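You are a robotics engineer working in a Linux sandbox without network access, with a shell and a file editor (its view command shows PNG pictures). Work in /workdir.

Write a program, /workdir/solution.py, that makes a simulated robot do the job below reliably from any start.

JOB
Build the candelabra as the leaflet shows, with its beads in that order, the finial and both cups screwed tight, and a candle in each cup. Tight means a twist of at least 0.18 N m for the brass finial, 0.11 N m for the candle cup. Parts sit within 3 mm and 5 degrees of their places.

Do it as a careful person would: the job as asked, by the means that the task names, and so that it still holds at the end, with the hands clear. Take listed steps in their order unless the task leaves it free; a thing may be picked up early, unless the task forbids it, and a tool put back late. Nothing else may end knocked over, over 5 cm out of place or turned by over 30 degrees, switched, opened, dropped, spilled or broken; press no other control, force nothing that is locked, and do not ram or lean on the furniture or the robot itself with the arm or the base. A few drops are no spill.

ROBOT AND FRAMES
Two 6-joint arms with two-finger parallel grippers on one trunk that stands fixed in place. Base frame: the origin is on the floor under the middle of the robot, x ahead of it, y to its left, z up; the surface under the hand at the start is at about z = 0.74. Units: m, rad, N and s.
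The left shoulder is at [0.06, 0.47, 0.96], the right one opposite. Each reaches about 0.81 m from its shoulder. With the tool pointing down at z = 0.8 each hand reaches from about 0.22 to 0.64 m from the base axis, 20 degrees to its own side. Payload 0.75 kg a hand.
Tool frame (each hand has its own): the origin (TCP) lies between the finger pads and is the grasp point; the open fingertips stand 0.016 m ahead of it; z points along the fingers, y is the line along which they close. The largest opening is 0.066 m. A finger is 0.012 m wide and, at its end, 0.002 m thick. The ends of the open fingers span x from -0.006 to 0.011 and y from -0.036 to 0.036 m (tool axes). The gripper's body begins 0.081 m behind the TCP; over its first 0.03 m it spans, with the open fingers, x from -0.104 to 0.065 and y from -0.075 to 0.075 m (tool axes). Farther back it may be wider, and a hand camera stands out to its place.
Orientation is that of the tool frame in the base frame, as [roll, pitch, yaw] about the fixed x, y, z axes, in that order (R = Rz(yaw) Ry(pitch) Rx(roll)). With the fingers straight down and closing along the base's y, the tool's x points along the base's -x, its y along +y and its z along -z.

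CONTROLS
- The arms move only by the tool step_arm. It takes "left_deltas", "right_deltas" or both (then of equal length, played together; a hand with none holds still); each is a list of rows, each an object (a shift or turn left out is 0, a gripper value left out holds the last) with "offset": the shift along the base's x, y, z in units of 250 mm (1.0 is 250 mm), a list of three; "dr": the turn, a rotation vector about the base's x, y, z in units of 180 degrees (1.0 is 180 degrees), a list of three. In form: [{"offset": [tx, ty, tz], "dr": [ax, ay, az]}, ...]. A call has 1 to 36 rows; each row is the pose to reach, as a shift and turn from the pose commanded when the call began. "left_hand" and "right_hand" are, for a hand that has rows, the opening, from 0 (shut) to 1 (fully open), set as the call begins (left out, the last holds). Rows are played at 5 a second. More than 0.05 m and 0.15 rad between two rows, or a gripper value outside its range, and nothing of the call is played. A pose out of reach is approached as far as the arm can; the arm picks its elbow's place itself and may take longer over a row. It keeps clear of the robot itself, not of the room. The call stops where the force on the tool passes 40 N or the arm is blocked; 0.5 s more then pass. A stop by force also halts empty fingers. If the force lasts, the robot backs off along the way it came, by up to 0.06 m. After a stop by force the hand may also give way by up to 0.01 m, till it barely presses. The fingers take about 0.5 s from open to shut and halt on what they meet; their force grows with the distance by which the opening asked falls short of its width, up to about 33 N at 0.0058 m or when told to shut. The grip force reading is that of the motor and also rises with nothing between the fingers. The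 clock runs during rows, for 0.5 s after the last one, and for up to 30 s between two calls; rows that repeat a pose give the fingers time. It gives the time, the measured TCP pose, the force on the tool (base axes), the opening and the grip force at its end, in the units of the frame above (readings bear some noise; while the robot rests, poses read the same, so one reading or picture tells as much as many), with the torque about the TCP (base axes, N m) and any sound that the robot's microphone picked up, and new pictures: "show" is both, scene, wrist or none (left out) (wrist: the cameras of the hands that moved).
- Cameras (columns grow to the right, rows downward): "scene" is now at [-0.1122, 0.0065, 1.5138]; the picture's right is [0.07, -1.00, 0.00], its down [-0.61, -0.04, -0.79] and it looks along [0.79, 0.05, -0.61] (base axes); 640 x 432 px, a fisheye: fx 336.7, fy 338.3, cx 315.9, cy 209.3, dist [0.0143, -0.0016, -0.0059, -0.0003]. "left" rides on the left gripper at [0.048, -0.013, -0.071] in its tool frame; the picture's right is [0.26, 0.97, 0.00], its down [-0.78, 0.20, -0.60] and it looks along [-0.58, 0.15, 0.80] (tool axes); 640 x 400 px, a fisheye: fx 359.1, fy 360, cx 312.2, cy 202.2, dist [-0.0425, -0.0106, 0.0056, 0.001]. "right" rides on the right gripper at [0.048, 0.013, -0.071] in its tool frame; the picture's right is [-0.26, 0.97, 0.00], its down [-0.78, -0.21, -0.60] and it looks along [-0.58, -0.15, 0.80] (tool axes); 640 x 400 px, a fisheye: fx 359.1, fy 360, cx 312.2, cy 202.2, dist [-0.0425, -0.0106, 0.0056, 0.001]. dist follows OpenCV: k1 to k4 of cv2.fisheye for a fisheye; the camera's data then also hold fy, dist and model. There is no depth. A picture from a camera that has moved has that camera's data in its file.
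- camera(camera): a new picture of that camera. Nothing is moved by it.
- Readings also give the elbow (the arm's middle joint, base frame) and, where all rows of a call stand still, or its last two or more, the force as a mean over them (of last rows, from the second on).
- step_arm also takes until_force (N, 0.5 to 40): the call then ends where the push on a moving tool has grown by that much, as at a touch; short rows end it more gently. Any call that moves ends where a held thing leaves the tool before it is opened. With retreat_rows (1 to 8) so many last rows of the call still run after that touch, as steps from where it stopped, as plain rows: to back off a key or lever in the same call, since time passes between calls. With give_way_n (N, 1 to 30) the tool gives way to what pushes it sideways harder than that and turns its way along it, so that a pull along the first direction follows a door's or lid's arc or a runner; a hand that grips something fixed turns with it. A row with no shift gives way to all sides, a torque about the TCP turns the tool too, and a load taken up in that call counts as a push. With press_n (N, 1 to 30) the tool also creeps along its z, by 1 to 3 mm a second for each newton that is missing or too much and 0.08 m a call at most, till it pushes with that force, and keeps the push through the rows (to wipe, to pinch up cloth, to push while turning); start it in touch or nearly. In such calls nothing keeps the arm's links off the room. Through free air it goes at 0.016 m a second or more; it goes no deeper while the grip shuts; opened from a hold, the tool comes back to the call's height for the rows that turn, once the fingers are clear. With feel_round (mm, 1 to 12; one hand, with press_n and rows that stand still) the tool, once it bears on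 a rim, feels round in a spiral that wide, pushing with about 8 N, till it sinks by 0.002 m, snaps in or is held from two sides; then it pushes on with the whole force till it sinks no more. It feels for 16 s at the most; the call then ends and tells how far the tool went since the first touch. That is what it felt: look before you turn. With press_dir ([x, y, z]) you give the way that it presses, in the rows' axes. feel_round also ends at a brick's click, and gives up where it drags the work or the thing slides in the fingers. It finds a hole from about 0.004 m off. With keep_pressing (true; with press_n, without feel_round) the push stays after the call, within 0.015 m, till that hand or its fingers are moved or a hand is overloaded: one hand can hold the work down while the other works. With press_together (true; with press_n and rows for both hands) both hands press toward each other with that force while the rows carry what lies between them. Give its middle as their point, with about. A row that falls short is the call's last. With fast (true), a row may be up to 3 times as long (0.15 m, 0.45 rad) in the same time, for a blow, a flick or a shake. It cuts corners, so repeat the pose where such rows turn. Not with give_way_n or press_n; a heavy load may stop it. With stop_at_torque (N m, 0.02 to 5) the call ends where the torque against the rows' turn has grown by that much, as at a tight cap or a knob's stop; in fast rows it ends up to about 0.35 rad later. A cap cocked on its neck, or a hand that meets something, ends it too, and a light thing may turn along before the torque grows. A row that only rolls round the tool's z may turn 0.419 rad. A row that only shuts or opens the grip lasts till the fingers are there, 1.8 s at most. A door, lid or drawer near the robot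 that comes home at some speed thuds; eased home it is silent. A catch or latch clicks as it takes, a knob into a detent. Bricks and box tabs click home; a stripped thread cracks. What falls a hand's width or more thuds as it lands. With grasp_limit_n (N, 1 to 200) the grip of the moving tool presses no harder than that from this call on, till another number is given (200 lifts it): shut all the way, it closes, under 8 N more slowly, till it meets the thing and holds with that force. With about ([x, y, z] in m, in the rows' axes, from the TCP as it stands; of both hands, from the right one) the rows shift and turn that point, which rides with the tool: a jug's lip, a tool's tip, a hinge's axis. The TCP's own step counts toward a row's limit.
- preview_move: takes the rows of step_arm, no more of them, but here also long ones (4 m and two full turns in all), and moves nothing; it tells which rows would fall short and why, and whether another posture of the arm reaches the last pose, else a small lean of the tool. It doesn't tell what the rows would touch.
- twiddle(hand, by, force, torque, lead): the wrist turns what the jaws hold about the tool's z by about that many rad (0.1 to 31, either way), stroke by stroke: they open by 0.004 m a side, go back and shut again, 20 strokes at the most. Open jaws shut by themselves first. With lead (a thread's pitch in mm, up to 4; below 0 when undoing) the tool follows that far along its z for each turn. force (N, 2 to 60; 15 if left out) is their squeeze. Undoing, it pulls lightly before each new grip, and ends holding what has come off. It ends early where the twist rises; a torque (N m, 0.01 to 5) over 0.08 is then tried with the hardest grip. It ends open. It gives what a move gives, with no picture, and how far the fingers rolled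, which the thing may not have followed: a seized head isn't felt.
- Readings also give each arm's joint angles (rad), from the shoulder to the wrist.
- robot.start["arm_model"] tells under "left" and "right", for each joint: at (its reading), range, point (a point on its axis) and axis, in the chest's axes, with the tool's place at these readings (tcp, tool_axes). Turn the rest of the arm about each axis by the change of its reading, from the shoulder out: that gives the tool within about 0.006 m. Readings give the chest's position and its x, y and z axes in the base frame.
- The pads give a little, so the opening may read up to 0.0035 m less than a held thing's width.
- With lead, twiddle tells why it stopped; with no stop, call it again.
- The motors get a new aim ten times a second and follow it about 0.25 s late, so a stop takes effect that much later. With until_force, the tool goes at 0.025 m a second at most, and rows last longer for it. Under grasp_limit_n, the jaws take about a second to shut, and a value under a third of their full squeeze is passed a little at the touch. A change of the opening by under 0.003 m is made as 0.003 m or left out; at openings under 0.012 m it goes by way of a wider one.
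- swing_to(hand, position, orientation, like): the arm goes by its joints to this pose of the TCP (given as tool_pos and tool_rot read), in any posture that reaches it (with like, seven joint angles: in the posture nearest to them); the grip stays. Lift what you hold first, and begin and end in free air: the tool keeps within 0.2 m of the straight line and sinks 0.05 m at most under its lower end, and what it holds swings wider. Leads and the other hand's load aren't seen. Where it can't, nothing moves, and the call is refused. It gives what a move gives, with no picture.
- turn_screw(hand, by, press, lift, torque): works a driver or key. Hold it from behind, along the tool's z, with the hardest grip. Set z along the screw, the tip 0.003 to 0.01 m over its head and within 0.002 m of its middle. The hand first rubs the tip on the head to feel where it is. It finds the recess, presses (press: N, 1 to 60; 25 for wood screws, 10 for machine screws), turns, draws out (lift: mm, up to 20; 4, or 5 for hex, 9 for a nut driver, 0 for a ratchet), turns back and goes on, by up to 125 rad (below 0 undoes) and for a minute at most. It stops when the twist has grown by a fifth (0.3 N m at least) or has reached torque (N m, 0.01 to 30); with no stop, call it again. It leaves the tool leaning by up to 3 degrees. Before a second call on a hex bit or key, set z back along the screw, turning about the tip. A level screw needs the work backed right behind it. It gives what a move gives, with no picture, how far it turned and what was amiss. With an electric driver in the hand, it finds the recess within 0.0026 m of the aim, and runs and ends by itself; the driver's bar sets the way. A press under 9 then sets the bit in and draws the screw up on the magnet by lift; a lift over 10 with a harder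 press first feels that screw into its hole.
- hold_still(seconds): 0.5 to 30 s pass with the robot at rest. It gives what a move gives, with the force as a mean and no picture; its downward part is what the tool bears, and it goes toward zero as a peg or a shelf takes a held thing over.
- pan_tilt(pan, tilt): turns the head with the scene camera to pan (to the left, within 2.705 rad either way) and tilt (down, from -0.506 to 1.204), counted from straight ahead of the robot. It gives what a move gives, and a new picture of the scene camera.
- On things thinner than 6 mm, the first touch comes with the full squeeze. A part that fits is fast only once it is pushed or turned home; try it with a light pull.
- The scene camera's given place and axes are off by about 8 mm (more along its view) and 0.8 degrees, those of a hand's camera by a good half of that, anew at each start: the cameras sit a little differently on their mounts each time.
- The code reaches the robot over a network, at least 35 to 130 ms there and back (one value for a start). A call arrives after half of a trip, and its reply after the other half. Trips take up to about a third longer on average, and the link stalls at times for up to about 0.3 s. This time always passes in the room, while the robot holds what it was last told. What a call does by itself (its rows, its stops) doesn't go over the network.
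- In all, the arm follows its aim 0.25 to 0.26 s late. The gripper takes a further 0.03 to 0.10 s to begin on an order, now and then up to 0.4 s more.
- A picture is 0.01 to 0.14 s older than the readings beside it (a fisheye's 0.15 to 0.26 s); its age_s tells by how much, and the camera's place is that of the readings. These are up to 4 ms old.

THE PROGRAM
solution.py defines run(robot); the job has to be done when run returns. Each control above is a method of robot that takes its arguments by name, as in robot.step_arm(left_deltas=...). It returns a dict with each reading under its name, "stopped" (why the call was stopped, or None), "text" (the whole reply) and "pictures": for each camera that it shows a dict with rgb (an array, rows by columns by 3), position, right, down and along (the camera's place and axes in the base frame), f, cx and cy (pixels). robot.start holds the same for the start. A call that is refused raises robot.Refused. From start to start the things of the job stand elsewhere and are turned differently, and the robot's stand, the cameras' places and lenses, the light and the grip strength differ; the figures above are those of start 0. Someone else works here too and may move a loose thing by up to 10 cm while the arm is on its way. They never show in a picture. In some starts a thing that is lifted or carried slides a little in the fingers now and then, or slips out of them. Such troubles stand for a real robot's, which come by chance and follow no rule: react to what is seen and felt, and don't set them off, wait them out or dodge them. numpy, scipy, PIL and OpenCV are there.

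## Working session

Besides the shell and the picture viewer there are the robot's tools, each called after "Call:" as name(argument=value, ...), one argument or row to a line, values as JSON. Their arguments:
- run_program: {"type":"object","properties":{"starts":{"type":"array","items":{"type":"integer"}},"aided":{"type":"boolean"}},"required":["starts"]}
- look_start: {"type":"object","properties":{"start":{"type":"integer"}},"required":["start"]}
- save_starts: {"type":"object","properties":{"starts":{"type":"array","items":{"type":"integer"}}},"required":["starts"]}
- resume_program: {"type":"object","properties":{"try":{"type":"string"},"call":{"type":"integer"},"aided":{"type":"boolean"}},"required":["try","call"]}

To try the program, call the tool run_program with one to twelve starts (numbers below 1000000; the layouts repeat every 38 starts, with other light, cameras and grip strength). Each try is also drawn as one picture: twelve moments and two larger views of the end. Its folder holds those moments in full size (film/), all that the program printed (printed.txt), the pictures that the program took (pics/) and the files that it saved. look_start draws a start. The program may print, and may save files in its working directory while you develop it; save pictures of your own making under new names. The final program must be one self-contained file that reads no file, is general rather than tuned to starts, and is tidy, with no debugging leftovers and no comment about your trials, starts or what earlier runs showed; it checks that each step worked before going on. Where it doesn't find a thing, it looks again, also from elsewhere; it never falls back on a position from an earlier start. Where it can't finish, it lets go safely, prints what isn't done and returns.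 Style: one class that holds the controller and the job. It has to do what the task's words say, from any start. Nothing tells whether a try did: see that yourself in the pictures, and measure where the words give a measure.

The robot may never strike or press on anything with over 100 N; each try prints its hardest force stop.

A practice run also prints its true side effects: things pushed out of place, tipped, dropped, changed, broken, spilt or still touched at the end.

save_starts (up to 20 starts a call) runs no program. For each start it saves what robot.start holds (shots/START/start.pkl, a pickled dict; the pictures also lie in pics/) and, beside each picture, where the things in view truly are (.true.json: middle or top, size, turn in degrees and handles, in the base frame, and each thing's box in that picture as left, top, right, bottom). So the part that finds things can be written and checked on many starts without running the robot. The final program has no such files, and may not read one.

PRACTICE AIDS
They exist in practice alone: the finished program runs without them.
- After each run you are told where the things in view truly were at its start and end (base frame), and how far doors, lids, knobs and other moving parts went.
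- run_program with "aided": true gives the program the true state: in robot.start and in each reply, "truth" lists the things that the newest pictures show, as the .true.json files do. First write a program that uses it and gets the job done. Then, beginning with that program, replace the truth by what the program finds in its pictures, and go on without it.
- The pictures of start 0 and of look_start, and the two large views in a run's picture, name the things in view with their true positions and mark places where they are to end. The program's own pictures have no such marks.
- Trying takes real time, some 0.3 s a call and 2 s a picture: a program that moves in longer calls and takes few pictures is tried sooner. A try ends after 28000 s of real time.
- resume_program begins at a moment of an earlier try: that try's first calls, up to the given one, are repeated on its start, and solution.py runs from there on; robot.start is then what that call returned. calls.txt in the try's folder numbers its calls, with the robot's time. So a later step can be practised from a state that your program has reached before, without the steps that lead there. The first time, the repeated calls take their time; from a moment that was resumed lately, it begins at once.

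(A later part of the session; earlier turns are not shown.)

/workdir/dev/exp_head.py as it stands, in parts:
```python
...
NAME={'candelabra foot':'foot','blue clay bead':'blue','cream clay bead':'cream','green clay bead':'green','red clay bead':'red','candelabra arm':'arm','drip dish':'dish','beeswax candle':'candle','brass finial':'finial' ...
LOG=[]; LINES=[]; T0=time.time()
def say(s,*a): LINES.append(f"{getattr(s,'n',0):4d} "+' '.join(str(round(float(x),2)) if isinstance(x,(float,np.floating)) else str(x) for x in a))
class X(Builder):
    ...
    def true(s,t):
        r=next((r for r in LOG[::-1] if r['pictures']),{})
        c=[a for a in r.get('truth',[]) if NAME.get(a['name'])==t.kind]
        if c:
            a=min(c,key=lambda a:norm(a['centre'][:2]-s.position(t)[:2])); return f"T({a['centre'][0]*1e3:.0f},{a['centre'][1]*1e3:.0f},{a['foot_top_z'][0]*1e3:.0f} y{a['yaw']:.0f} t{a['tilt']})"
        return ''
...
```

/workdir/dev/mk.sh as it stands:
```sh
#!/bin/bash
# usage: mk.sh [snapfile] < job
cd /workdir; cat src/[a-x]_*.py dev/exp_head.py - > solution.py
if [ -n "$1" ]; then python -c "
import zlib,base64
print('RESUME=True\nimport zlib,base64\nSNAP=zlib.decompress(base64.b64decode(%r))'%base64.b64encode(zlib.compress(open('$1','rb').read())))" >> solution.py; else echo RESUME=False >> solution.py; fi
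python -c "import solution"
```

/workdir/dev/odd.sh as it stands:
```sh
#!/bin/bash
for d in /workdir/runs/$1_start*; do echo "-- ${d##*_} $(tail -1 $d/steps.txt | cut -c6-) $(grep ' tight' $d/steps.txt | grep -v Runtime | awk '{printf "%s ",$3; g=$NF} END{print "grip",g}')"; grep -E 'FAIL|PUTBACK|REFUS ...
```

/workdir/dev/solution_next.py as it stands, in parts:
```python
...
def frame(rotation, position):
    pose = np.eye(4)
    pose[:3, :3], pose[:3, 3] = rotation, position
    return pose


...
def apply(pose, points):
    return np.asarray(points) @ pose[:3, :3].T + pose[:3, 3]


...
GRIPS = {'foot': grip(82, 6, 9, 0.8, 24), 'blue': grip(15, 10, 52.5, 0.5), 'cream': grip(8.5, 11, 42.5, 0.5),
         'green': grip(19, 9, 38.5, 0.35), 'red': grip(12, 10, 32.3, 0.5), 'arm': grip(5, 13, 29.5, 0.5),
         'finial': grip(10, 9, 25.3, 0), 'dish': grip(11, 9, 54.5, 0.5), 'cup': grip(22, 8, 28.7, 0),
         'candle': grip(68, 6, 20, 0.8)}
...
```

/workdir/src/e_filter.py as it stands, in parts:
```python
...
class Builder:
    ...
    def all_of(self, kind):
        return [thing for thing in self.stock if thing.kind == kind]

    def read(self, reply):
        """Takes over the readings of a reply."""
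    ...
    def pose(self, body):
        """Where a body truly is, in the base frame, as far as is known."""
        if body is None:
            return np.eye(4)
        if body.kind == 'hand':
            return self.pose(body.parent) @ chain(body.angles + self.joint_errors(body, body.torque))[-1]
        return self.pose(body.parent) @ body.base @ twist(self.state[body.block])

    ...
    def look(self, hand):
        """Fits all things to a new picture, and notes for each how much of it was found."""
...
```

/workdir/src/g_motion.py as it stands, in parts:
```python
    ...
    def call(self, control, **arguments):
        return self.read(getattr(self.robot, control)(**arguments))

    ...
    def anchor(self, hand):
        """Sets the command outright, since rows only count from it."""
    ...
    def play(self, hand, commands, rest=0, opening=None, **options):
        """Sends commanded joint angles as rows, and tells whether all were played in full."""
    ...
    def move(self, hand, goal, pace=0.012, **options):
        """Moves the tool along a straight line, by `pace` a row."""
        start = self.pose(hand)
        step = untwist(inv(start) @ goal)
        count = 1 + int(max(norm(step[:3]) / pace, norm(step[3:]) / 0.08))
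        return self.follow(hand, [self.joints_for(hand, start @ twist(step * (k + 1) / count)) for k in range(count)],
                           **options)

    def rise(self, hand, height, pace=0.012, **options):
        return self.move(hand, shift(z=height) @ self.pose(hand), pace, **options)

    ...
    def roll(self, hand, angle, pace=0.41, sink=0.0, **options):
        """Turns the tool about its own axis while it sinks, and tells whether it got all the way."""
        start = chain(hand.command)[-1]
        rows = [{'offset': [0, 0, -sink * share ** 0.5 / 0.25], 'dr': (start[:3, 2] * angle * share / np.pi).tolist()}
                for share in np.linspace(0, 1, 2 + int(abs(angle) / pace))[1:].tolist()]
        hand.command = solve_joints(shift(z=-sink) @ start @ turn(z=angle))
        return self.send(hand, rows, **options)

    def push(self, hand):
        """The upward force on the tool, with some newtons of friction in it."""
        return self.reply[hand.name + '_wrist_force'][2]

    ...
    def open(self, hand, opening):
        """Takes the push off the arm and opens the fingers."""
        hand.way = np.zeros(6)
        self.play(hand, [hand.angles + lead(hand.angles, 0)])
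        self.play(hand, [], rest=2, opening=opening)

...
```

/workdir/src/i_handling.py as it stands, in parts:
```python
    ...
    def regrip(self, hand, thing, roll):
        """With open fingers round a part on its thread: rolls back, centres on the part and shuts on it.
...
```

Call:
run_program(
  starts=[255,305,306,307,308,310,311,312,313,316,317,318],
  aided=true,
)

```text
start 255: the simulator could not run this start; take another

start 305: the program ran to its end; ended at 1401 s after 1061 calls; force stops 0; side effects: none; picture: runs/038_start305/film.png
truly, at the start (base frame, m): candelabra foot middle [0.365, 0.057, 0.818], turned -82.0 degrees; blue clay bead middle [0.424, 0.345, 0.755], turned -138.0 degrees; cream clay bead middle [0.306, 0.274, 0.748], turned -95.0 degrees; green clay bead middle [0.349, 0.186, 0.759], turned -54.0 degrees; candelabra arm middle [0.492, 0.183, 0.754], turned -174.0 degrees; red clay bead middle [0.585, 0.292, 0.752], turned 68.0 degrees; drip dish middle [0.232, 0.172, 0.746], turned -105.0 degrees; beeswax candle middle [0.453, -0.227, 0.795], turned -76.0 degrees; drip dish middle [0.287, -0.238, 0.746], turned 106.0 degrees; beeswax candle middle [0.47, -0.295, 0.795], turned -76.0 degrees; brass finial middle [0.245, 0.022, 0.756], turned -107.0 degrees; candle cup middle [0.518, 0.0, 0.757], turned -125.0 degrees; candle cup middle [0.414, -0.053, 0.757], turned -73.0 degrees; candle block middle [0.462, -0.261, 0.753], turned -76.0 degrees; arm rest middle [0.519, 0.213, 0.747], turned -85.0 degrees; leaflet middle [0.71, -0.075, 0.873], turned -85.0 degrees
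truly, at the end (base frame, m): candelabra foot middle [0.288, -0.012, 0.818], turned -83.0 degrees; blue clay bead middle [0.287, -0.011, 0.783], turned 175.0 degrees; cream clay bead middle [0.289, -0.012, 0.806], turned -114.0 degrees; green clay bead middle [0.288, -0.011, 0.833], turned -73.0 degrees; candelabra arm middle [0.288, -0.011, 0.862], turned 108.0 degrees; red clay bead middle [0.288, -0.011, 0.872], turned 14.0 degrees; drip dish middle [0.262, 0.069, 0.866], turned -179.0 degrees; beeswax candle middle [0.314, -0.092, 0.928], turned -49.0 degrees; drip dish middle [0.313, -0.092, 0.866], turned 131.0 degrees; beeswax candle middle [0.262, 0.069, 0.928], turned 3.0 degrees; brass finial middle [0.288, -0.012, 0.899], turned 148.0 degrees; candle cup middle [0.262, 0.07, 0.881], turned -117.0 degrees; candle cup middle [0.313, -0.092, 0.881], turned -82.0 degrees; candle block middle [0.462, -0.261, 0.753], turned -76.0 degrees

start 306: the program ran to its end; ended at 1481 s after 1188 calls; force stops 0; side effects: none; picture: runs/038_start306/film.png
truly, at the start (base frame, m): candelabra foot middle [0.389, 0.007, 0.818], turned 76.0 degrees; blue clay bead middle [0.477, -0.125, 0.755], turned 179.0 degrees; cream clay bead middle [0.247, 0.277, 0.748], turned 55.0 degrees; green clay bead middle [0.289, 0.15, 0.759], turned -107.0 degrees; candelabra arm middle [0.466, 0.299, 0.753], turned 29.0 degrees; red clay bead middle [0.443, 0.154, 0.752], turned -45.0 degrees; drip dish middle [0.346, -0.126, 0.746], turned 82.0 degrees; beeswax candle middle [0.546, -0.268, 0.795], turned -110.0 degrees; drip dish middle [0.377, -0.247, 0.746], turned -122.0 degrees; beeswax candle middle [0.521, -0.334, 0.795], turned -110.0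 degrees; brass finial middle [0.424, 0.422, 0.756], turned -136.0 degrees; candle cup middle [0.4, -0.368, 0.757], turned 135.0 degrees; candle cup middle [0.473, -0.191, 0.757], turned -105.0 degrees; candle block middle [0.534, -0.301, 0.753], turned -110.0 degrees
truly, at the end (base frame, m): candelabra foot middle [0.346, 0.045, 0.818], turned 61.0 degrees; blue clay bead middle [0.346, 0.045, 0.783], turned 168.0 degrees; cream clay bead middle [0.345, 0.045, 0.806], turned 108.0 degrees; green clay bead middle [0.346, 0.045, 0.833], turned -136.0 degrees; candelabra arm middle [0.346, 0.046, 0.862], turned -110.0 degrees; red clay bead middle [0.346, 0.045, 0.872], turned -71.0 degrees; drip dish middle [0.317, -0.034, 0.866], turned 82.0 degrees; beeswax candle middle [0.317, -0.035, 0.928], turned -73.0 degrees; drip dish middle [0.376, 0.125, 0.866], turned 150.0 degrees; beeswax candle middle [0.375, 0.126, 0.928], turned -177.0 degrees; brass finial middle [0.346, 0.045, 0.899], turned 151.0 degrees; candle cup middle [0.375, 0.126, 0.881], turned 81.0 degrees; candle cup middle [0.317, -0.034, 0.881], turned -81.0 degrees

start 307: the program ran to its end; ended at 1383 s after 1111 calls; force stops 0; side effects: none; picture: runs/038_start307/film.png
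truly, at the start (base frame, m): candelabra foot middle [0.473, -0.018, 0.818], turned -92.0 degrees; blue clay bead middle [0.387, 0.187, 0.755], turned 137.0 degrees; cream clay bead middle [0.328, 0.094, 0.748], turned -117.0 degrees; green clay bead middle [0.304, 0.194, 0.759], turned -41.0 degrees; candelabra arm middle [0.483, 0.403, 0.75], turned -171.0 degrees; red clay bead middle [0.278, 0.29, 0.752], turned 68.0 degrees; drip dish middle [0.402, -0.194, 0.746], turned -8.0 degrees; beeswax candle middle [0.49, -0.16, 0.795], turned -72.0 degrees; drip dish middle [0.324, -0.285, 0.746], turned 15.0 degrees; beeswax candle middle [0.511, -0.227, 0.795], turned -72.0 degrees; brass finial middle [0.254, 0.036, 0.756], turned -77.0 degrees; candle cup middle [0.329, -0.06, 0.757], turned 152.0 degrees; candle cup middle [0.522, 0.145, 0.757], turned -138.0 degrees; candle block middle [0.501, -0.194, 0.753], turned -72.0 degrees; arm rest middle [0.495, 0.29, 0.747], turned -90.0 degrees; leaflet middle [0.718, 0.065, 0.873], turned -102.0 degrees
truly, at the end (base frame, m): candelabra foot middle [0.319, -0.026, 0.818], turned -112.0 degrees; blue clay bead middle [0.319, -0.025, 0.783], turned 104.0 degrees; cream clay bead middle [0.319, -0.025, 0.806], turned -137.0 degrees; green clay bead middle [0.32, -0.026, 0.833], turned -136.0 degrees; candelabra arm middle [0.319, -0.025, 0.862], turned 88.0 degrees; red clay bead middle [0.319, -0.025, 0.872], turned -83.0 degrees; drip dish middle [0.317, -0.109, 0.866], turned 2.0 degrees; beeswax candle middle [0.317, -0.111, 0.928], turned -53.0 degrees; drip dish middle [0.322, 0.06, 0.866], turned -108.0 degrees; beeswax candle middle [0.322, 0.06, 0.928], turned -46.0 degrees; brass finial middle [0.319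, -0.026, 0.899], turned 174.0 degrees; candle cup middle [0.317, -0.11, 0.881], turned -170.0 degrees; candle cup middle [0.322, 0.06, 0.881], turned -164.0 degrees

start 308: the program ran to its end; ended at 1372 s after 1089 calls; force stops 0; side effects: none; picture: runs/038_start308/film.png
truly, at the start (base frame, m): candelabra foot middle [0.492, 0.034, 0.818], turned 43.0 degrees; blue clay bead middle [0.442, 0.204, 0.755], turned 24.0 degrees; cream clay bead middle [0.288, 0.223, 0.748], turned 113.0 degrees; green clay bead middle [0.357, 0.292, 0.759], turned 87.0 degrees; candelabra arm middle [0.511, 0.34, 0.758], turned 0.0 degrees; red clay bead middle [0.546, 0.234, 0.752], turned 67.0 degrees; drip dish middle [0.299, 0.09, 0.746], turned 109.0 degrees; beeswax candle middle [0.465, -0.231, 0.795], turned -110.0 degrees; drip dish middle [0.303, -0.106, 0.746], turned 124.0 degrees; beeswax candle middle [0.44, -0.297, 0.795], turned -110.0 degrees; brass finial middle [0.29, 0.009, 0.756], turned 121.0 degrees; candle cup middle [0.339, -0.192, 0.757], turned -17.0 degrees; candle cup middle [0.448, -0.096, 0.757], turned 164.0 degrees; candle block middle [0.453, -0.264, 0.753], turned -110.0 degrees; arm rest middle [0.626, 0.283, 0.747], turned -77.0 degrees
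truly, at the end (base frame, m): candelabra foot middle [0.346, 0.107, 0.818], turned 114.0 degrees; blue clay bead middle [0.345, 0.107, 0.783], turned -3.0 degrees; cream clay bead middle [0.346, 0.108, 0.806], turned 104.0 degrees; green clay bead middle [0.346, 0.107, 0.833], turned 61.0 degrees; candelabra arm middle [0.346, 0.107, 0.862], turned -15.0 degrees; red clay bead middle [0.346, 0.107, 0.872], turned 37.0 degrees; drip dish middle [0.264, 0.13, 0.866], turned 110.0 degrees; beeswax candle middle [0.264, 0.13, 0.928], turned 60.0 degrees; drip dish middle [0.428, 0.084, 0.866], turned 140.0 degrees; beeswax candle middle [0.427, 0.084, 0.928], turned 49.0 degrees; brass finial middle [0.346, 0.107, 0.899], turned 121.0 degrees; candle cup middle [0.427, 0.085, 0.881], turned 12.0 degrees; candle cup middle [0.264, 0.13, 0.881], turned 179.0 degrees; candle block middle [0.453, -0.264, 0.753], turned -110.0 degrees

start 310: the program ran to its end; ended at 1356 s after 1049 calls; force stops 0; side effects: none; picture: runs/038_start310/film.png
truly, at the start (base frame, m): candelabra foot middle [0.48, -0.046, 0.818], turned 152.0 degrees; blue clay bead middle [0.542, 0.105, 0.755], turned 69.0 degrees; cream clay bead middle [0.407, 0.15, 0.748], turned 155.0 degrees; green clay bead middle [0.471, 0.25, 0.759], turned -100.0 degrees; candelabra arm middle [0.376, 0.417, 0.75], turned -85.0 degrees; red clay bead middle [0.492, 0.407, 0.752], turned -5.0 degrees; drip dish middle [0.325, 0.167, 0.746], turned -20.0 degrees; beeswax candle middle [0.536, -0.191, 0.795], turned -93.0 degrees; drip dish middle [0.406, -0.286, 0.746], turned 166.0 degrees; beeswax candle middle [0.532, -0.26, 0.795], turned -93.0 degrees; brass finial middle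 [0.314, -0.206, 0.756], turned -11.0 degrees; candle cup middle [0.334, -0.002, 0.757], turned -39.0 degrees; candle cup middle [0.437, -0.366, 0.757], turned 72.0 degrees; candle block middle [0.534, -0.225, 0.753], turned -93.0 degrees
truly, at the end (base frame, m): candelabra foot middle [0.366, -0.044, 0.818], turned 138.0 degrees; blue clay bead middle [0.366, -0.044, 0.783], turned 50.0 degrees; cream clay bead middle [0.366, -0.043, 0.806], turned 75.0 degrees; green clay bead middle [0.366, -0.045, 0.833], turned 174.0 degrees; candelabra arm middle [0.366, -0.044, 0.862], turned 105.0 degrees; red clay bead middle [0.366, -0.043, 0.872], turned -121.0 degrees; drip dish middle [0.344, 0.038, 0.866], turned -27.0 degrees; beeswax candle middle [0.344, 0.038, 0.928], turned -60.0 degrees; drip dish middle [0.388, -0.125, 0.866], turned -173.0 degrees; beeswax candle middle [0.388, -0.126, 0.928], turned -67.0 degrees; brass finial middle [0.366, -0.044, 0.899], turned -50.0 degrees; candle cup middle [0.344, 0.038, 0.881], turned -125.0 degrees; candle cup middle [0.388, -0.126, 0.881], turned 96.0 degrees

start 311: the simulator could not run this start; take another

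start 312: the program ran to its end; ended at 1416 s after 1113 calls; force stops 0; side effects: none; picture: runs/038_start312/film.png
truly, at the start (base frame, m): candelabra foot middle [0.388, 0.072, 0.818], turned 79.0 degrees; blue clay bead middle [0.232, 0.304, 0.755], turned 173.0 degrees; cream clay bead middle [0.258, 0.224, 0.748], turned 106.0 degrees; green clay bead middle [0.451, 0.35, 0.759], turned 105.0 degrees; candelabra arm middle [0.541, 0.296, 0.75], turned -85.0 degrees; red clay bead middle [0.339, 0.327, 0.752], turned 131.0 degrees; drip dish middle [0.356, -0.286, 0.746], turned -131.0 degrees; beeswax candle middle [0.493, -0.135, 0.795], turned -119.0 degrees; drip dish middle [0.521, 0.016, 0.746], turned 119.0 degrees; beeswax candle middle [0.458, -0.196, 0.795], turned -119.0 degrees; brass finial middle [0.372, -0.144, 0.756], turned -3.0 degrees; candle cup middle [0.311, -0.159, 0.757], turned 152.0 degrees; candle cup middle [0.339, -0.068, 0.757], turned 150.0 degrees; candle block middle [0.475, -0.166, 0.753], turned -119.0 degrees; leaflet middle [0.716, 0.025, 0.873], turned -100.0 degrees; arm rest middle [0.491, 0.232, 0.747], turned -107.0 degrees
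truly, at the end (base frame, m): candelabra foot middle [0.316, 0.046, 0.818], turned 82.0 degrees; blue clay bead middle [0.315, 0.046, 0.783], turned -174.0 degrees; cream clay bead middle [0.315, 0.046, 0.806], turned 94.0 degrees; green clay bead middle [0.316, 0.045, 0.833], turned 62.0 degrees; candelabra arm middle [0.316, 0.046, 0.862], turned 123.0 degrees; red clay bead middle [0.316, 0.046, 0.872], turned 83.0 degrees; drip dish middle [0.362, -0.026, 0.866], turned -104.0 degrees; beeswax candle middle [0.27, 0.117, 0.928], turned -50.0 degrees; drip dish middle [0.27, 0.117, 0.866], turned 146.0 degrees; beeswax candle middle [0.362, -0.026, 0.928], turned -94.0 degrees; brass finial middle [0.316, 0.046, 0.899], turned 110.0 degrees; candle cup middle [0.27, 0.117, 0.881], turned 41.0 degrees; candle cup middle [0.362, -0.026, 0.881], turned 130.0 degrees

start 313: the program ran to its end; ended at 1601 s after 1278 calls; force stops 0; side effects: none; picture: runs/038_start313/film.png
truly, at the start (base frame, m): candelabra foot middle [0.575, -0.036, 0.818], turned -38.0 degrees; blue clay bead middle [0.359, 0.289, 0.755], turned -146.0 degrees; cream clay bead middle [0.438, 0.176, 0.748], turned -105.0 degrees; green clay bead middle [0.418, 0.39, 0.759], turned -58.0 degrees; candelabra arm middle [0.542, 0.366, 0.759], turned -62.0 degrees; red clay bead middle [0.613, 0.119, 0.752], turned 107.0 degrees; drip dish middle [0.408, 0.011, 0.746], turned 116.0 degrees; beeswax candle middle [0.615, -0.276, 0.795], turned -96.0 degrees; drip dish middle [0.49, -0.219, 0.746], turned 115.0 degrees; beeswax candle middle [0.608, -0.346, 0.795], turned -96.0 degrees; brass finial middle [0.718, 0.162, 0.756], turned -176.0 degrees; candle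 cup middle [0.417, -0.343, 0.757], turned -118.0 degrees; candle cup middle [0.356, -0.095, 0.757], turned -71.0 degrees; candle block middle [0.612, -0.311, 0.753], turned -96.0 degrees; arm rest middle [0.571, 0.248, 0.747], turned -96.0 degrees
truly, at the end (base frame, m): candelabra foot middle [0.439, -0.238, 0.818], turned -22.0 degrees; blue clay bead middle [0.439, -0.238, 0.783], turned 24.0 degrees; cream clay bead middle [0.439, -0.238, 0.806], turned -137.0 degrees; green clay bead middle [0.439, -0.238, 0.833], turned 12.0 degrees; candelabra arm middle [0.439, -0.238, 0.862], turned 104.0 degrees; red clay bead middle [0.439, -0.238, 0.872], turned 48.0 degrees; drip dish middle [0.419, -0.156, 0.866], turned 102.0 degrees; beeswax candle middle [0.459, -0.321, 0.928], turned -99.0 degrees; drip dish middle [0.459, -0.32, 0.866], turned 106.0 degrees; beeswax candle middle [0.419, -0.156, 0.928], turned -68.0 degrees; brass finial middle [0.439, -0.238, 0.899], turned 157.0 degrees; candle cup middle [0.459, -0.321, 0.881], turned 106.0 degrees; candle cup middle [0.419, -0.156, 0.881], turned -104.0 degrees

start 316: the program ran to its end; ended at 1757 s after 1355 calls; force stops 0; side effects: none; picture: runs/038_start316/film.png
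truly, at the start (base frame, m): candelabra foot middle [0.506, 0.103, 0.818], turned -87.0 degrees; blue clay bead middle [0.281, 0.274, 0.755], turned -130.0 degrees; cream clay bead middle [0.624, 0.301, 0.748], turned 35.0 degrees; green clay bead middle [0.397, 0.014, 0.759], turned 161.0 degrees; candelabra arm middle [0.347, 0.434, 0.75], turned 144.0 degrees; red clay bead middle [0.324, 0.182, 0.752], turned 87.0 degrees; drip dish middle [0.497, -0.108, 0.746], turned 148.0 degrees; beeswax candle middle [0.414, -0.216, 0.795], turned -78.0 degrees; drip dish middle [0.28, -0.266, 0.746], turned -32.0 degrees; beeswax candle middle [0.428, -0.284, 0.795], turned -78.0 degrees; brass finial middle [0.218, 0.112, 0.756], turned 139.0 degrees; candle cup middle [0.275, -0.17, 0.757], turned -108.0 degrees; candle cup middle [0.332, -0.026, 0.757], turned -103.0 degrees; candle block middle [0.421, -0.25, 0.753], turned -78.0 degrees; arm rest middle [0.495, 0.29, 0.747], turned -90.0 degrees
truly, at the end (base frame, m): candelabra foot middle [0.293, 0.031, 0.818], turned -89.0 degrees; blue clay bead middle [0.293, 0.03, 0.783], turned -124.0 degrees; cream clay bead middle [0.293, 0.031, 0.806], turned 15.0 degrees; green clay bead middle [0.293, 0.031, 0.833], turned 169.0 degrees; candelabra arm middle [0.293, 0.031, 0.862], turned -97.0 degrees; red clay bead middle [0.293, 0.031, 0.872], turned 99.0 degrees; drip dish middle [0.304, 0.115, 0.866], turned 122.0 degrees; beeswax candle middle [0.304, 0.115, 0.928], turned 173.0 degrees; drip dish middle [0.282, -0.053, 0.866], turned -12.0 degrees; beeswax candle middle [0.283, -0.054, 0.928], turned -37.0 degrees; brass finial middle [0.293, 0.031, 0.899], turned 95.0 degrees; candle cup middle [0.304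, 0.115, 0.881], turned 147.0 degrees; candle cup middle [0.283, -0.054, 0.881], turned -76.0 degrees; candle block middle [0.422, -0.25, 0.753], turned -79.0 degrees

start 317: the program ran to its end; ended at 1304 s after 1064 calls; force stops 0; side effects: none; picture: runs/038_start317/film.png
truly, at the start (base frame, m): candelabra foot middle [0.421, 0.073, 0.818], turned -54.0 degrees; blue clay bead middle [0.259, 0.467, 0.755], turned -84.0 degrees; cream clay bead middle [0.311, 0.224, 0.748], turned -178.0 degrees; green clay bead middle [0.494, 0.215, 0.759], turned -60.0 degrees; candelabra arm middle [0.378, 0.439, 0.75], turned -101.0 degrees; red clay bead middle [0.505, 0.314, 0.752], turned -90.0 degrees; drip dish middle [0.273, -0.118, 0.746], turned 121.0 degrees; beeswax candle middle [0.462, -0.194, 0.795], turned -104.0 degrees; drip dish middle [0.272, -0.028, 0.746], turned 177.0 degrees; beeswax candle middle [0.445, -0.261, 0.795], turned -104.0 degrees; brass finial middle [0.497, -0.064, 0.756], turned 116.0 degrees; candle cup middle [0.272, 0.12, 0.757], turned -49.0 degrees; candle cup middle [0.336, -0.24, 0.757], turned -8.0 degrees; candle block middle [0.454, -0.227, 0.753], turned -104.0 degrees; arm rest middle [0.404, 0.318, 0.747], turned -92.0 degrees; leaflet middle [0.678, 0.01, 0.873], turned -102.0 degrees
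truly, at the end (base frame, m): candelabra foot middle [0.33, 0.093, 0.818], turned -47.0 degrees; blue clay bead middle [0.33, 0.092, 0.783], turned -149.0 degrees; cream clay bead middle [0.331, 0.093, 0.806], turned 161.0 degrees; green clay bead middle [0.331, 0.092, 0.833], turned -81.0 degrees; candelabra arm middle [0.33, 0.093, 0.862], turned -174.0 degrees; red clay bead middle [0.33, 0.092, 0.872], turned -129.0 degrees; drip dish middle [0.415, 0.101, 0.866], turned 172.0 degrees; beeswax candle middle [0.246, 0.084, 0.928], turned -62.0 degrees; drip dish middle [0.245, 0.085, 0.866], turned 176.0 degrees; beeswax candle middle [0.415, 0.102, 0.928], turned 148.0 degrees; brass finial middle [0.33, 0.093, 0.899], turned 119.0 degrees; candle cup middle [0.246, 0.084, 0.881], turned -58.0 degrees; candle cup middle [0.415, 0.101, 0.881], turned 8.0 degrees; arm rest middle [0.404, 0.318, 0.747], turned -92.0 degrees

start 318: the program ran to its end; ended at 1364 s after 1073 calls; force stops 0; side effects: none; picture: runs/038_start318/film.png
truly, at the start (base frame, m): candelabra foot middle [0.343, 0.159, 0.818], turned -64.0 degrees; blue clay bead middle [0.28, 0.487, 0.755], turned -177.0 degrees; cream clay bead middle [0.38, 0.329, 0.748], turned -24.0 degrees; green clay bead middle [0.497, 0.306, 0.759], turned -97.0 degrees; candelabra arm middle [0.523, 0.48, 0.764], turned -77.0 degrees; red clay bead middle [0.357, 0.492, 0.752], turned -99.0 degrees; drip dish middle [0.389, -0.237, 0.746], turned -74.0 degrees; beeswax candle middle [0.542, -0.082, 0.795], turned -121.0 degrees; drip dish middle [0.406, -0.133, 0.746], turned 134.0 degrees; beeswax candle middle [0.506, -0.142, 0.795], turned -121.0 degrees; brass finial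 middle [0.468, 0.235, 0.756], turned -102.0 degrees; candle cup middle [0.342, 0.0, 0.757], turned -25.0 degrees; candle cup middle [0.519, 0.083, 0.757], turned -140.0 degrees; candle block middle [0.524, -0.112, 0.753], turned -121.0 degrees; arm rest middle [0.52, 0.43, 0.747], turned -63.0 degrees; leaflet middle [0.731, 0.215, 0.873], turned -94.0 degrees
truly, at the end (base frame, m): candelabra foot middle [0.342, 0.159, 0.818], turned -93.0 degrees; blue clay bead middle [0.343, 0.159, 0.783], turned 105.0 degrees; cream clay bead middle [0.343, 0.158, 0.806], turned -82.0 degrees; green clay bead middle [0.343, 0.159, 0.833], turned -157.0 degrees; candelabra arm middle [0.343, 0.159, 0.862], turned -44.0 degrees; red clay bead middle [0.343, 0.159, 0.872], turned 174.0 degrees; drip dish middle [0.282, 0.217, 0.866], turned -76.0 degrees; beeswax candle middle [0.404, 0.099, 0.928], turned -44.0 degrees; drip dish middle [0.404, 0.1, 0.866], turned -81.0 degrees; beeswax candle middle [0.282, 0.218, 0.928], turned -53.0 degrees; brass finial middle [0.342, 0.159, 0.899], turned -146.0 degrees; candle cup middle [0.404, 0.1, 0.881], turned 0.0 degrees; candle cup middle [0.282, 0.218, 0.881], turned -177.0 degrees; arm rest middle [0.52, 0.43, 0.747], turned -63.0 degrees
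```

```bash
cd /workdir; ls -d runs/038*; ls runs/038_start255 runs/038_start311 2>&1 | head; free -m; dev/odd.sh 038 8 170
```

```text
runs/038_start255
runs/038_start305
runs/038_start306
runs/038_start307
runs/038_start308
runs/038_start310
runs/038_start311
runs/038_start312
runs/038_start313
runs/038_start316
runs/038_start317
runs/038_start318
runs/038_start255:
pics
printed.txt
snap_274.pkl
snap_31.pkl
snap_336.pkl
snap_400.pkl
snap_458.pkl
snap_519.pkl
snap_719.pkl
               total        used        free      shared  buff/cache   available
Mem:            3984         407        3014          13         809        3577
Swap:              0           0           0
-- start255  grip 
-- start305 END real=2451 cpu=142 0.3 0.23 0.22 grip 31.8
 578 SURVEY dish 43s missing [] [('dish', [361.0, -203.0, 740.0], 0)]
 578 PICKFAIL dish right 0.0 [ 287.8 -238.3  740. ] calls 35 gap 65.7 found 0.0 False roll -0.03
-- start306 END real=2474 cpu=149 0.21 0.31 0.18 0.23 grip 33.5
-- start307 END real=2358 cpu=139 0.14 0.31 0.21 0.2 grip 33.3
-- start308 END real=2386 cpu=127 0.16 0.16 0.2 0.19 0.18 grip 21.0
-- start310 END real=2382 cpu=119 0.14 0.31 0.2 0.26 grip 32.5
-- start311  grip 
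-- start312 END real=2447 cpu=124 0.18 0.23 0.22 0.2 0.19 grip 22.1
-- start313 END real=2586 cpu=145 0.18 0.36 0.21 0.21 grip 33.3
-- start316 END real=2710 cpu=194 0.27 0.21 0.22 grip 22.0
 125 SURVEY foot 46s missing [] [('foot', [456.0, 160.0, 740.0], 0)]
 330   # ['stopped in row 10 (left hand): the held thing left the tool; the commanded pose is now the measured one'] ['travel', 'follow', 'play']
 332 MOUNTFAIL arm found 0.92 False T(346,434,783 y144 t0) 
 362 SURVEY None 50s missing [] [('arm', [563.0, 315.0, 756.0], 131)]
 398 PUTBACK arm [401.  329.7 751.1]
 427 SURVEY None 48s missing [] [('arm', [397.0, 332.0, 740.0], 1)]
1086 SURVEY cup 57s missing [] []
1086 PICKFAIL cup right 0.2 [ 274.8 -171.   740. ] calls 33 gap 65.7 found 0.31 False roll 0.07
-- start317 END real=2231 cpu=121 0.32 0.21 0.24 grip 32.7
-- start318 END real=2289 cpu=180 0.27 0.18 0.23 grip 29.9
 617 SURVEY dish 43s missing [] [('dish', [451.0, -271.0, 740.0], 0)]
 617 PICKFAIL dish right 0.0 [ 388.8 -245.   740. ] calls 34 gap 66.0 found 0.0 False roll -0.06tail: cannot open '/workdir/runs/038_start255/steps.txt' for reading: No such file or directory
grep: /workdir/runs/038_start255/steps.txt: No such file or directory
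grep: /workdir/runs/038_start255/steps.txt: No such file or directory
tail: cannot open '/workdir/runs/038_start311/steps.txt' for reading: No such file or directory
grep: /workdir/runs/038_start311/steps.txt: No such file or directory
grep: /workdir/runs/038_start311/steps.txt: No such file or directory
```

```bash
cd /workdir; for s in 255 311; do ls -l --time-style=full-iso runs/038_start$s | cut -c24-; cat runs/038_start$s/printed.txt | tail -5; ls -l --time-style=full-iso runs/038_start$s/pics | tail -4 | cut -c24-; done; ls -la runs/038_start305/log.pkl; ls -l --time-style=full-iso runs/038_start3*/steps.txt | cut -c24-
```

```text
t  12288 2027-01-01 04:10:52.014668404 +0000 pics
t      0 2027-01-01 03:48:46.371950849 +0000 printed.txt
t 527793 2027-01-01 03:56:04.607301068 +0000 snap_274.pkl
t 527436 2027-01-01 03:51:53.446707928 +0000 snap_31.pkl
t 527981 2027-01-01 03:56:58.506404465 +0000 snap_336.pkl
t 528205 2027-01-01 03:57:59.727175116 +0000 snap_400.pkl
t 528429 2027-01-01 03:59:06.589933041 +0000 snap_458.pkl
t 528599 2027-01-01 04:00:02.562828095 +0000 snap_519.pkl
t 528841 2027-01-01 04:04:56.660641715 +0000 snap_719.pkl
t 528975 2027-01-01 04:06:00.160146080 +0000 snap_769.pkl
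t 529253 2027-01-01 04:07:30.864175864 +0000 snap_856.pkl
t  84928 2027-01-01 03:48:46.051181228 +0000 solution.py
t    275 1970-01-01 00:00:00.000000000 +0000 976_left.json
t 375289 1970-01-01 00:00:00.000000000 +0000 976_left.png
t    277 1970-01-01 00:00:00.000000000 +0000 997_left.json
t 378547 1970-01-01 00:00:00.000000000 +0000 997_left.png

t  12288 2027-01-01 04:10:50.265953508 +0000 pics
t      0 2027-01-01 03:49:10.219863439 +0000 printed.txt
t 527636 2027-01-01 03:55:27.578774315 +0000 snap_218.pkl
t 527825 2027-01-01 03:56:33.986818107 +0000 snap_290.pkl
t 527244 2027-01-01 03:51:49.377948301 +0000 snap_31.pkl
t 528067 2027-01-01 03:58:18.676860877 +0000 snap_392.pkl
t 528237 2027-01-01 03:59:22.453801895 +0000 snap_460.pkl
t 528533 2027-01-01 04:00:19.086340060 +0000 snap_518.pkl
t 528721 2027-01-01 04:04:27.642196745 +0000 snap_681.pkl
t 528891 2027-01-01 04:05:31.920415313 +0000 snap_743.pkl
t 528971 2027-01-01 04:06:37.962360317 +0000 snap_807.pkl
t 529249 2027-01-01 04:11:08.648323643 +0000 snap_918.pkl
t  84928 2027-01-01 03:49:09.873908518 +0000 solution.py
t    278 1970-01-01 00:00:00.000000000 +0000 956_right.json
t 304658 1970-01-01 00:00:00.000000000 +0000 956_right.png
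t    273 1970-01-01 00:00:00.000000000 +0000 965_right.json
t 317211 1970-01-01 00:00:00.000000000 +0000 965_right.png
-rw-r--r-- 1 agent agent 239656824 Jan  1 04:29 runs/038_start305/log.pkl
t 5146 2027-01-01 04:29:37.907112086 +0000 runs/038_start305/steps.txt
t 5525 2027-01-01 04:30:25.419958424 +0000 runs/038_start306/steps.txt
t 5315 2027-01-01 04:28:25.157169002 +0000 runs/038_start307/steps.txt
t 5403 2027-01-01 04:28:57.404023300 +0000 runs/038_start308/steps.txt
t 5151 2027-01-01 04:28:06.826353765 +0000 runs/038_start310/steps.txt
t 5417 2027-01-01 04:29:32.820142169 +0000 runs/038_start312/steps.txt
t 6458 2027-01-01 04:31:30.848970494 +0000 runs/038_start313/steps.txt
t 5966 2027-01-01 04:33:35.645903555 +0000 runs/038_start316/steps.txt
t 5210 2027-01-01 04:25:33.451580076 +0000 runs/038_start317/steps.txt
t 5346 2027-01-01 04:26:52.458084097 +0000 runs/038_start318/steps.txt
```

```bash
cd /workdir; for d in runs/038_start30[5678] runs/038_start31[023678] runs/037_start*; do echo "${d##*_} $(awk '/== finial/{f=1} /== dish/{f=0} f&&/ tight/' $d/steps.txt | cut -c13- | tr '\n' '|')"; done; awk '/== finial/{f=1} /== dish/{f=0} f' runs/038_start308/steps.txt | cut -c1-260
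```

```text
start305  0.3 18 15 21 24 31 37 grip 32.2|
start306  0.21 13 16 17 19 24 19 26 25 26 grip 32.8| 0.31 19 28 42 grip 32.7|
start307  0.14 12 13 13 9 13 15 12 18 17 grip 32.9| 0.31 7 20 31 38 grip 32.9|
start308  0.16 15 17 19 21 19 20 19 11 12 grip 21.6| 0.16 15 15 15 5 10 18 20 20 11 grip 20.6| 0.2 19 14 12 12 12 15 28 20 17 grip 21.2|
start310  0.14 14 15 13 14 14 20 16 18 19 grip 33.1| 0.31 25 20 30 39 grip 33.3|
start312  0.18 18 19 23 21 18 19 15 15 24 grip 21.8| 0.23 10 13 15 30 23 21 19 17 8 grip 22.1| 0.22 27 24 18 20 13 16 25 27 23 grip 22.5|
start313  0.18 20 13 19 21 18 19 21 23 20 grip 33.4| 0.36 42 39 grip 32.9|
start316  0.27 17 15 17 23 24 25 29 29 33 grip 21.8|
start317  0.32 13 18 20 25 25 32 40 grip 33.4|
start318  0.27 16 11 22 17 30 25 37 grip 29.9|
start200  0.24 11 16 19 20 23 27 28 26 19 grip 25.8| 0.22 29 23 19 13 12 18 29 24 22 grip 26.2| 0.32 17 34 37 grip 26.5|
start211  0.27 14 16 25 28 34 grip 32.5|
start222  0.26 18 18 16 19 26 30 23 36 grip 24.6|
start233  0.29 12 11 16 17 18 27 29 29 38 grip 33.3|
start244  0.28 15 16 18 21 24 33 31 grip 28.8|
start255 
start266  0.17 10 14 13 20 19 23 20 20 23 grip 28.5| 0.26 25 25 28 27 30 27 32 grip 29.1|
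start277  0.18 13 15 17 22 18 21 24 20 21 grip 27.8| 0.23 16 22 13 15 8 17 20 29 26 grip 27.9| 0.22 15 23 17 19 18 16 26 26 26 grip 28.4|
start36  0.18 13 14 18 18 21 18 20 21 24 grip 22.2| 0.24 14 14 19 31 25 14 14 14 21 grip 22.1| 0.2 13 16 16 27 20 19 15 14 26 grip 22.2|
start59  0.24 13 11 12 12 22 18 24 29 27 grip 29.6| 0.24 21 24 33 23 18 11 10 12 22 grip 30.0| 0.2 13 17 17 23 20 23 23 23 24 grip 30.1|
 412 == finial t=463 real=541 cpu=38
 429 pick finial left 0.0 [285.6   5.2 740. ] calls 17 gap 25.5 found 0.62 [-0.2 -0.   8.2] [ 0.7 -0.7] roll -0.11
 461   in [ 0.1 -0.4 -4.3] of 15.0 calls 17 F 7.2 found 0.6 0.99 None [-0.2 -0.   8.2] [ 0.8 -0.7]
 467   regrip  152.9/3/0.7/1.6d 152.2/10/0.9/0.2d 150.7/7/0.8/0.7d 149.6/20/0.8/0.3d 148.9/14/0.8/1.6d 147.4/13/0.8/0.1d 145.7/3/0.8/0.3d 144.5/5/0.7/0.7d T(344,107,884 y138 t0)T(344,107,740 y113 t0)
 569   tight 0.16 15 17 19 21 19 20 19 11 12 grip 21.6
 578   regrip  144.2/7/0.8/0.1d T(345,107,884 y122 t0)T(345,107,740 y113 t0)
 587   tight 0.16 15 15 15 5 10 18 20 20 11 grip 20.6
 595   regrip  144.3/6/0.7/0.3d T(345,107,884 y120 t0)T(345,107,740 y113 t0)
 604   tight 0.2 19 14 12 12 12 15 28 20 17 grip 21.2
 607 mounted finial found 0.72 [-0.   0.   0.3] T(345,107,884 y120 t0) T(345,107,740 y113 t0)
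```

```bash
cd /workdir; cat > /tmp/a.py <<'E'
import glob,re
for d in sorted(glob.glob('/workdir/runs/03[78]_start*/steps.txt')):
    t=open(d).read()
    for sec in re.split(r'\d+ == ',t):
        if not sec.startswith('finial'): continue
        out=[]; y0=None
        for l in sec.split('\n'):
            for m in re.finditer(r'T\([^)]* y(-?\d+) t\d+\)T\([^)]* y(-?\d+) t',l):
                y=int(m[1])-int(m[2]); y0=y if y0 is None else y0; out.append(f'[{(y0-y+60)%360-60} f{m[2]}]')
            if ' tight' in l: out.append(' '.join(l.split()[3:-2])); g=l.split()[-1]
        print(d.split('start')[1][:3],g,*out)
E
python /tmp/a.py
```

```text
200 26.5 [0 f132] 11 16 19 20 23 27 28 26 19 [23 f132] 29 23 19 13 12 18 29 24 22 [26 f132] 17 34 37
211 32.5 [0 f-126] 14 16 25 28 34
222 24.6 [0 f161] 18 18 16 19 26 30 23 36
233 33.3 [0 f-79] 12 11 16 17 18 27 29 29 38
244 28.8 [0 f95] 15 16 18 21 24 33 31
266 29.1 [0 f146] [2 f146] 10 14 13 20 19 23 20 20 23 [31 f143] 25 25 28 27 30 27 32
277 28.4 [0 f27] 13 15 17 22 18 21 24 20 21 [19 f27] 16 22 13 15 8 17 20 29 26 [21 f27] 15 23 17 19 18 16 26 26 26
36/ 22.2 [0 f123] 13 14 18 18 21 18 20 21 24 [32 f123] 14 14 19 31 25 14 14 14 21 [32 f123] 13 16 16 27 20 19 15 14 26
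59/ 30.1 [0 f-128] 13 11 12 12 22 18 24 29 27 [23 f-128] 21 24 33 23 18 11 10 12 22 [25 f-129] 13 17 17 23 20 23 23 23 24
305 32.2 [0 f-83] 18 15 21 24 31 37
306 32.7 [0 f63] 13 16 17 19 24 19 26 25 26 [32 f62] 19 28 42
307 32.9 [0 f-111] 12 13 13 9 13 15 12 18 17 [25 f-111] 7 20 31 38
308 21.2 [0 f113] 15 17 19 21 19 20 19 11 12 [16 f113] 15 15 15 5 10 18 20 20 11 [18 f113] 19 14 12 12 12 15 28 20 17
310 33.3 [0 f137] 14 15 13 14 14 20 16 18 19 [25 f137] 25 20 30 39
312 22.5 [0 f82] 18 19 23 21 18 19 15 15 24 [19 f81] 10 13 15 30 23 21 19 17 8 [24 f81] 27 24 18 20 13 16 25 27 23
313 32.9 [0 f-21] 20 13 19 21 18 19 21 23 20 [31 f-22] 42 39
316 21.8 [0 f-87] 17 15 17 23 24 25 29 29 33
317 33.4 [0 f-47] 13 18 20 25 25 32 40
318 29.9 [0 f-91] 16 11 22 17 30 25 37
```

```bash
cd /workdir; export OMP_NUM_THREADS=1; dev/mk.sh runs/038_start308/snap_607.pkl <<'E'
def job(s,robot):
    h=s.hands[0]; f=s.all_of('finial')[0]; P=GRIPS['finial']
    def series(name,n=14,step=.06,sink=0,**k):
        T=[];F=[]
        for i in range(n):
            s.roll(h,step,sink=sink,**k); T.append(s.reply['left_torque'][2]*100); F.append(s.push(h))
        print(name,' '.join(f'{t:.0f}' for t in T),'| mean %.1f'%np.mean(T[2:]),'Fz %.1f'%np.mean(F),'gap %.1f'%(h.gap*1e3),s.reply['left_finger_force'])
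    s.move(h,frame(s.pose(h)[:3,:3],apply(s.pose(f),(0,0,.04))))
    s.roll(h,-2-h.command[5]); series('free',10)
    print([ (s.play(h,[],rest=5),s.reply['left_torque'][2])[1] for _ in range(4)],[s.call('hold_still',seconds=2)['left_torque'][2] for _ in range(4)])
    for name,dh,kw in (('plain',0,{}),('sink',0,dict(sink=.0004)),('deep',-.0025,{}),('shallow',.006,{}),('big',0,dict(step=.17,n=12))):
        P.depth=.009+dh
        s.regrip(h,f,-2); print(s.true(f),s.true(s.foot)); series(name,**kw); s.open(h,P.opening); s.rise(h,.006)
    P.depth=.009
    for tq in (.2,.25):
        s.regrip(h,f,0); print(s.true(f))
        r=s.call('twiddle',hand='left',by=1.5,force=40,torque=tq); print([l for l in r['text'].split('\n') if not l.startswith(('time_s','left_','right_','chest','head pan'))])
        s.anchor(h); s.open(h,P.opening); s.rise(h,.006)
    s.look(h); print(s.true(f))
E
```

```text
(no output)
```

Call:
resume_program(
  try="038_start308",
  call=607,
  aided=true,
)

```text
start 308: the program ran to its end; ended at 727 s after 31 calls; force stops 0; side effects: candle finial is still touched; picture: runs/039_start308/film.png
truly, at the start (base frame, m): candelabra foot middle [0.492, 0.034, 0.818], turned 43.0 degrees; blue clay bead middle [0.442, 0.204, 0.755], turned 24.0 degrees; cream clay bead middle [0.288, 0.223, 0.748], turned 113.0 degrees; green clay bead middle [0.357, 0.292, 0.759], turned 87.0 degrees; candelabra arm middle [0.511, 0.34, 0.758], turned 0.0 degrees; red clay bead middle [0.546, 0.234, 0.752], turned 67.0 degrees; drip dish middle [0.299, 0.09, 0.746], turned 109.0 degrees; beeswax candle middle [0.465, -0.231, 0.795], turned -110.0 degrees; drip dish middle [0.303, -0.106, 0.746], turned 124.0 degrees; beeswax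 candle middle [0.44, -0.297, 0.795], turned -110.0 degrees; brass finial middle [0.29, 0.009, 0.756], turned 121.0 degrees; candle cup middle [0.339, -0.192, 0.757], turned -17.0 degrees; candle cup middle [0.448, -0.096, 0.757], turned 164.0 degrees; candle block middle [0.453, -0.264, 0.753], turned -110.0 degrees; arm rest middle [0.626, 0.283, 0.747], turned -77.0 degrees
truly, at the end (base frame, m): candelabra foot middle [0.345, 0.107, 0.818], turned 113.0 degrees; blue clay bead middle [0.344, 0.107, 0.783], turned -4.0 degrees; cream clay bead middle [0.345, 0.107, 0.806], turned 104.0 degrees; green clay bead middle [0.345, 0.107, 0.833], turned 61.0 degrees; candelabra arm middle [0.345, 0.107, 0.862], turned -15.0 degrees; red clay bead middle [0.345, 0.107, 0.872], turned 36.0 degrees; drip dish middle [0.525, 0.153, 0.746], turned 134.0 degrees; beeswax candle middle [0.465, -0.231, 0.795], turned -110.0 degrees; drip dish middle [0.303, -0.106, 0.746], turned 124.0 degrees; beeswax candle middle [0.44, -0.297, 0.795], turned -110.0 degrees; brass finial middle [0.345, 0.107, 0.899], turned 118.0 degrees; candle cup middle [0.339, -0.192, 0.757], turned -17.0 degrees; candle cup middle [0.448, -0.096, 0.757], turned 164.0 degrees; arm rest middle [0.626, 0.283, 0.747], turned -77.0 degrees; candle block middle [0.453, -0.264, 0.753], turned -110.0 degrees; leaflet middle [0.748, -0.076, 0.873], turned -102.0 degrees
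free 3 0 0 -1 3 -1 0 4 -1 2 | mean 0.8 Fz -0.1 gap 41.0 0.1
[0.01, 0.02, 0.03, 0.0] [-0.02, -0.01, 0.01, 0.0]
: LINES[-1]+=x
                   ~~~~~^^^^
IndexError: list index out of range
```

```bash
cd /workdir; sed -i "s/^LOG=\[\]; LINES=\[\];/LOG=[]; LINES=[''];/" dev/exp_head.py solution.py; grep -c "LINES=\[''\]" solution.py
```

```text
1
```

Call:
resume_program(
  try="038_start308",
  call=607,
  aided=true,
)

```text
start 308: the program ran to its end; ended at 900 s after 198 calls; force stops 0; side effects: none; picture: runs/040_start308/film.png
truly, at the start (base frame, m): candelabra foot middle [0.492, 0.034, 0.818], turned 43.0 degrees; blue clay bead middle [0.442, 0.204, 0.755], turned 24.0 degrees; cream clay bead middle [0.288, 0.223, 0.748], turned 113.0 degrees; green clay bead middle [0.357, 0.292, 0.759], turned 87.0 degrees; candelabra arm middle [0.511, 0.34, 0.758], turned 0.0 degrees; red clay bead middle [0.546, 0.234, 0.752], turned 67.0 degrees; drip dish middle [0.299, 0.09, 0.746], turned 109.0 degrees; beeswax candle middle [0.465, -0.231, 0.795], turned -110.0 degrees; drip dish middle [0.303, -0.106, 0.746], turned 124.0 degrees; beeswax candle middle [0.44, -0.297, 0.795], turned -110.0 degrees; brass finial middle [0.29, 0.009, 0.756], turned 121.0 degrees; candle cup middle [0.339, -0.192, 0.757], turned -17.0 degrees; candle cup middle [0.448, -0.096, 0.757], turned 164.0 degrees; candle block middle [0.453, -0.264, 0.753], turned -110.0 degrees; arm rest middle [0.626, 0.283, 0.747], turned -77.0 degrees
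truly, at the end (base frame, m): candelabra foot middle [0.351, 0.105, 0.818], turned 108.0 degrees; blue clay bead middle [0.351, 0.105, 0.783], turned -11.0 degrees; cream clay bead middle [0.351, 0.105, 0.806], turned 96.0 degrees; green clay bead middle [0.351, 0.104, 0.833], turned 51.0 degrees; candelabra arm middle [0.351, 0.105, 0.862], turned -26.0 degrees; red clay bead middle [0.351, 0.105, 0.872], turned 23.0 degrees; drip dish middle [0.525, 0.153, 0.746], turned 134.0 degrees; beeswax candle middle [0.465, -0.231, 0.795], turned -110.0 degrees; drip dish middle [0.303, -0.106, 0.746], turned 124.0 degrees; beeswax candle middle [0.44, -0.297, 0.795], turned -110.0 degrees; brass finial middle [0.351, 0.105, 0.899], turned 92.0 degrees; candle cup middle [0.339, -0.192, 0.757], turned -17.0 degrees; candle cup middle [0.448, -0.096, 0.757], turned 164.0 degrees; arm rest middle [0.626, 0.283, 0.747], turned -77.0 degrees; candle block middle [0.453, -0.264, 0.753], turned -110.0 degrees; leaflet middle [0.748, -0.076, 0.873], turned -102.0 degrees
free 3 0 0 -1 3 -1 0 4 -1 2 | mean 0.8 Fz -0.1 gap 41.0 0.1
[0.01, 0.02, 0.03, 0.0] [-0.02, -0.01, 0.01, 0.0]
T(345,107,884 y118 t0) T(345,107,740 y113 t0)
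plain 18 26 22 18 11 9 15 22 28 23 10 16 20 24 | mean 18.2 Fz 6.0 gap 24.8 20.6
T(345,107,884 y114 t0) T(345,107,740 y113 t0)
sink 7 14 22 23 13 17 12 16 21 22 23 23 25 29 | mean 20.5 Fz 5.7 gap 25.3 20.9
T(345,107,884 y97 t0) T(345,107,740 y112 t0)
deep 25 25 17 8 16 21 4 5 11 10 14 13 4 7 | mean 10.8 Fz 5.2 gap 20.3 21.0
T(347,108,884 y94 t0) T(347,108,740 y110 t0)
shallow 25 25 21 7 13 13 19 2 2 9 9 -5 -2 3 | mean 7.6 Fz 0.7 gap 0.0 11.8
T(349,107,884 y93 t0) T(349,107,740 y109 t0)
big 21 10 19 16 5 -3 -1 1 9 7 3 7 | mean 6.3 Fz 5.7 gap 0.0 11.1
T(350,105,884 y95 t0)
['fingers rolled: 0.122', 'strokes: 2', 'stopped: the twist at the wrist rose to the torque asked for']
T(351,105,884 y92 t0)
['fingers rolled: 0.419', 'strokes: 2', 'stopped: the twist at the wrist rose to the torque asked for']
T(351,105,884 y92 t0)
```

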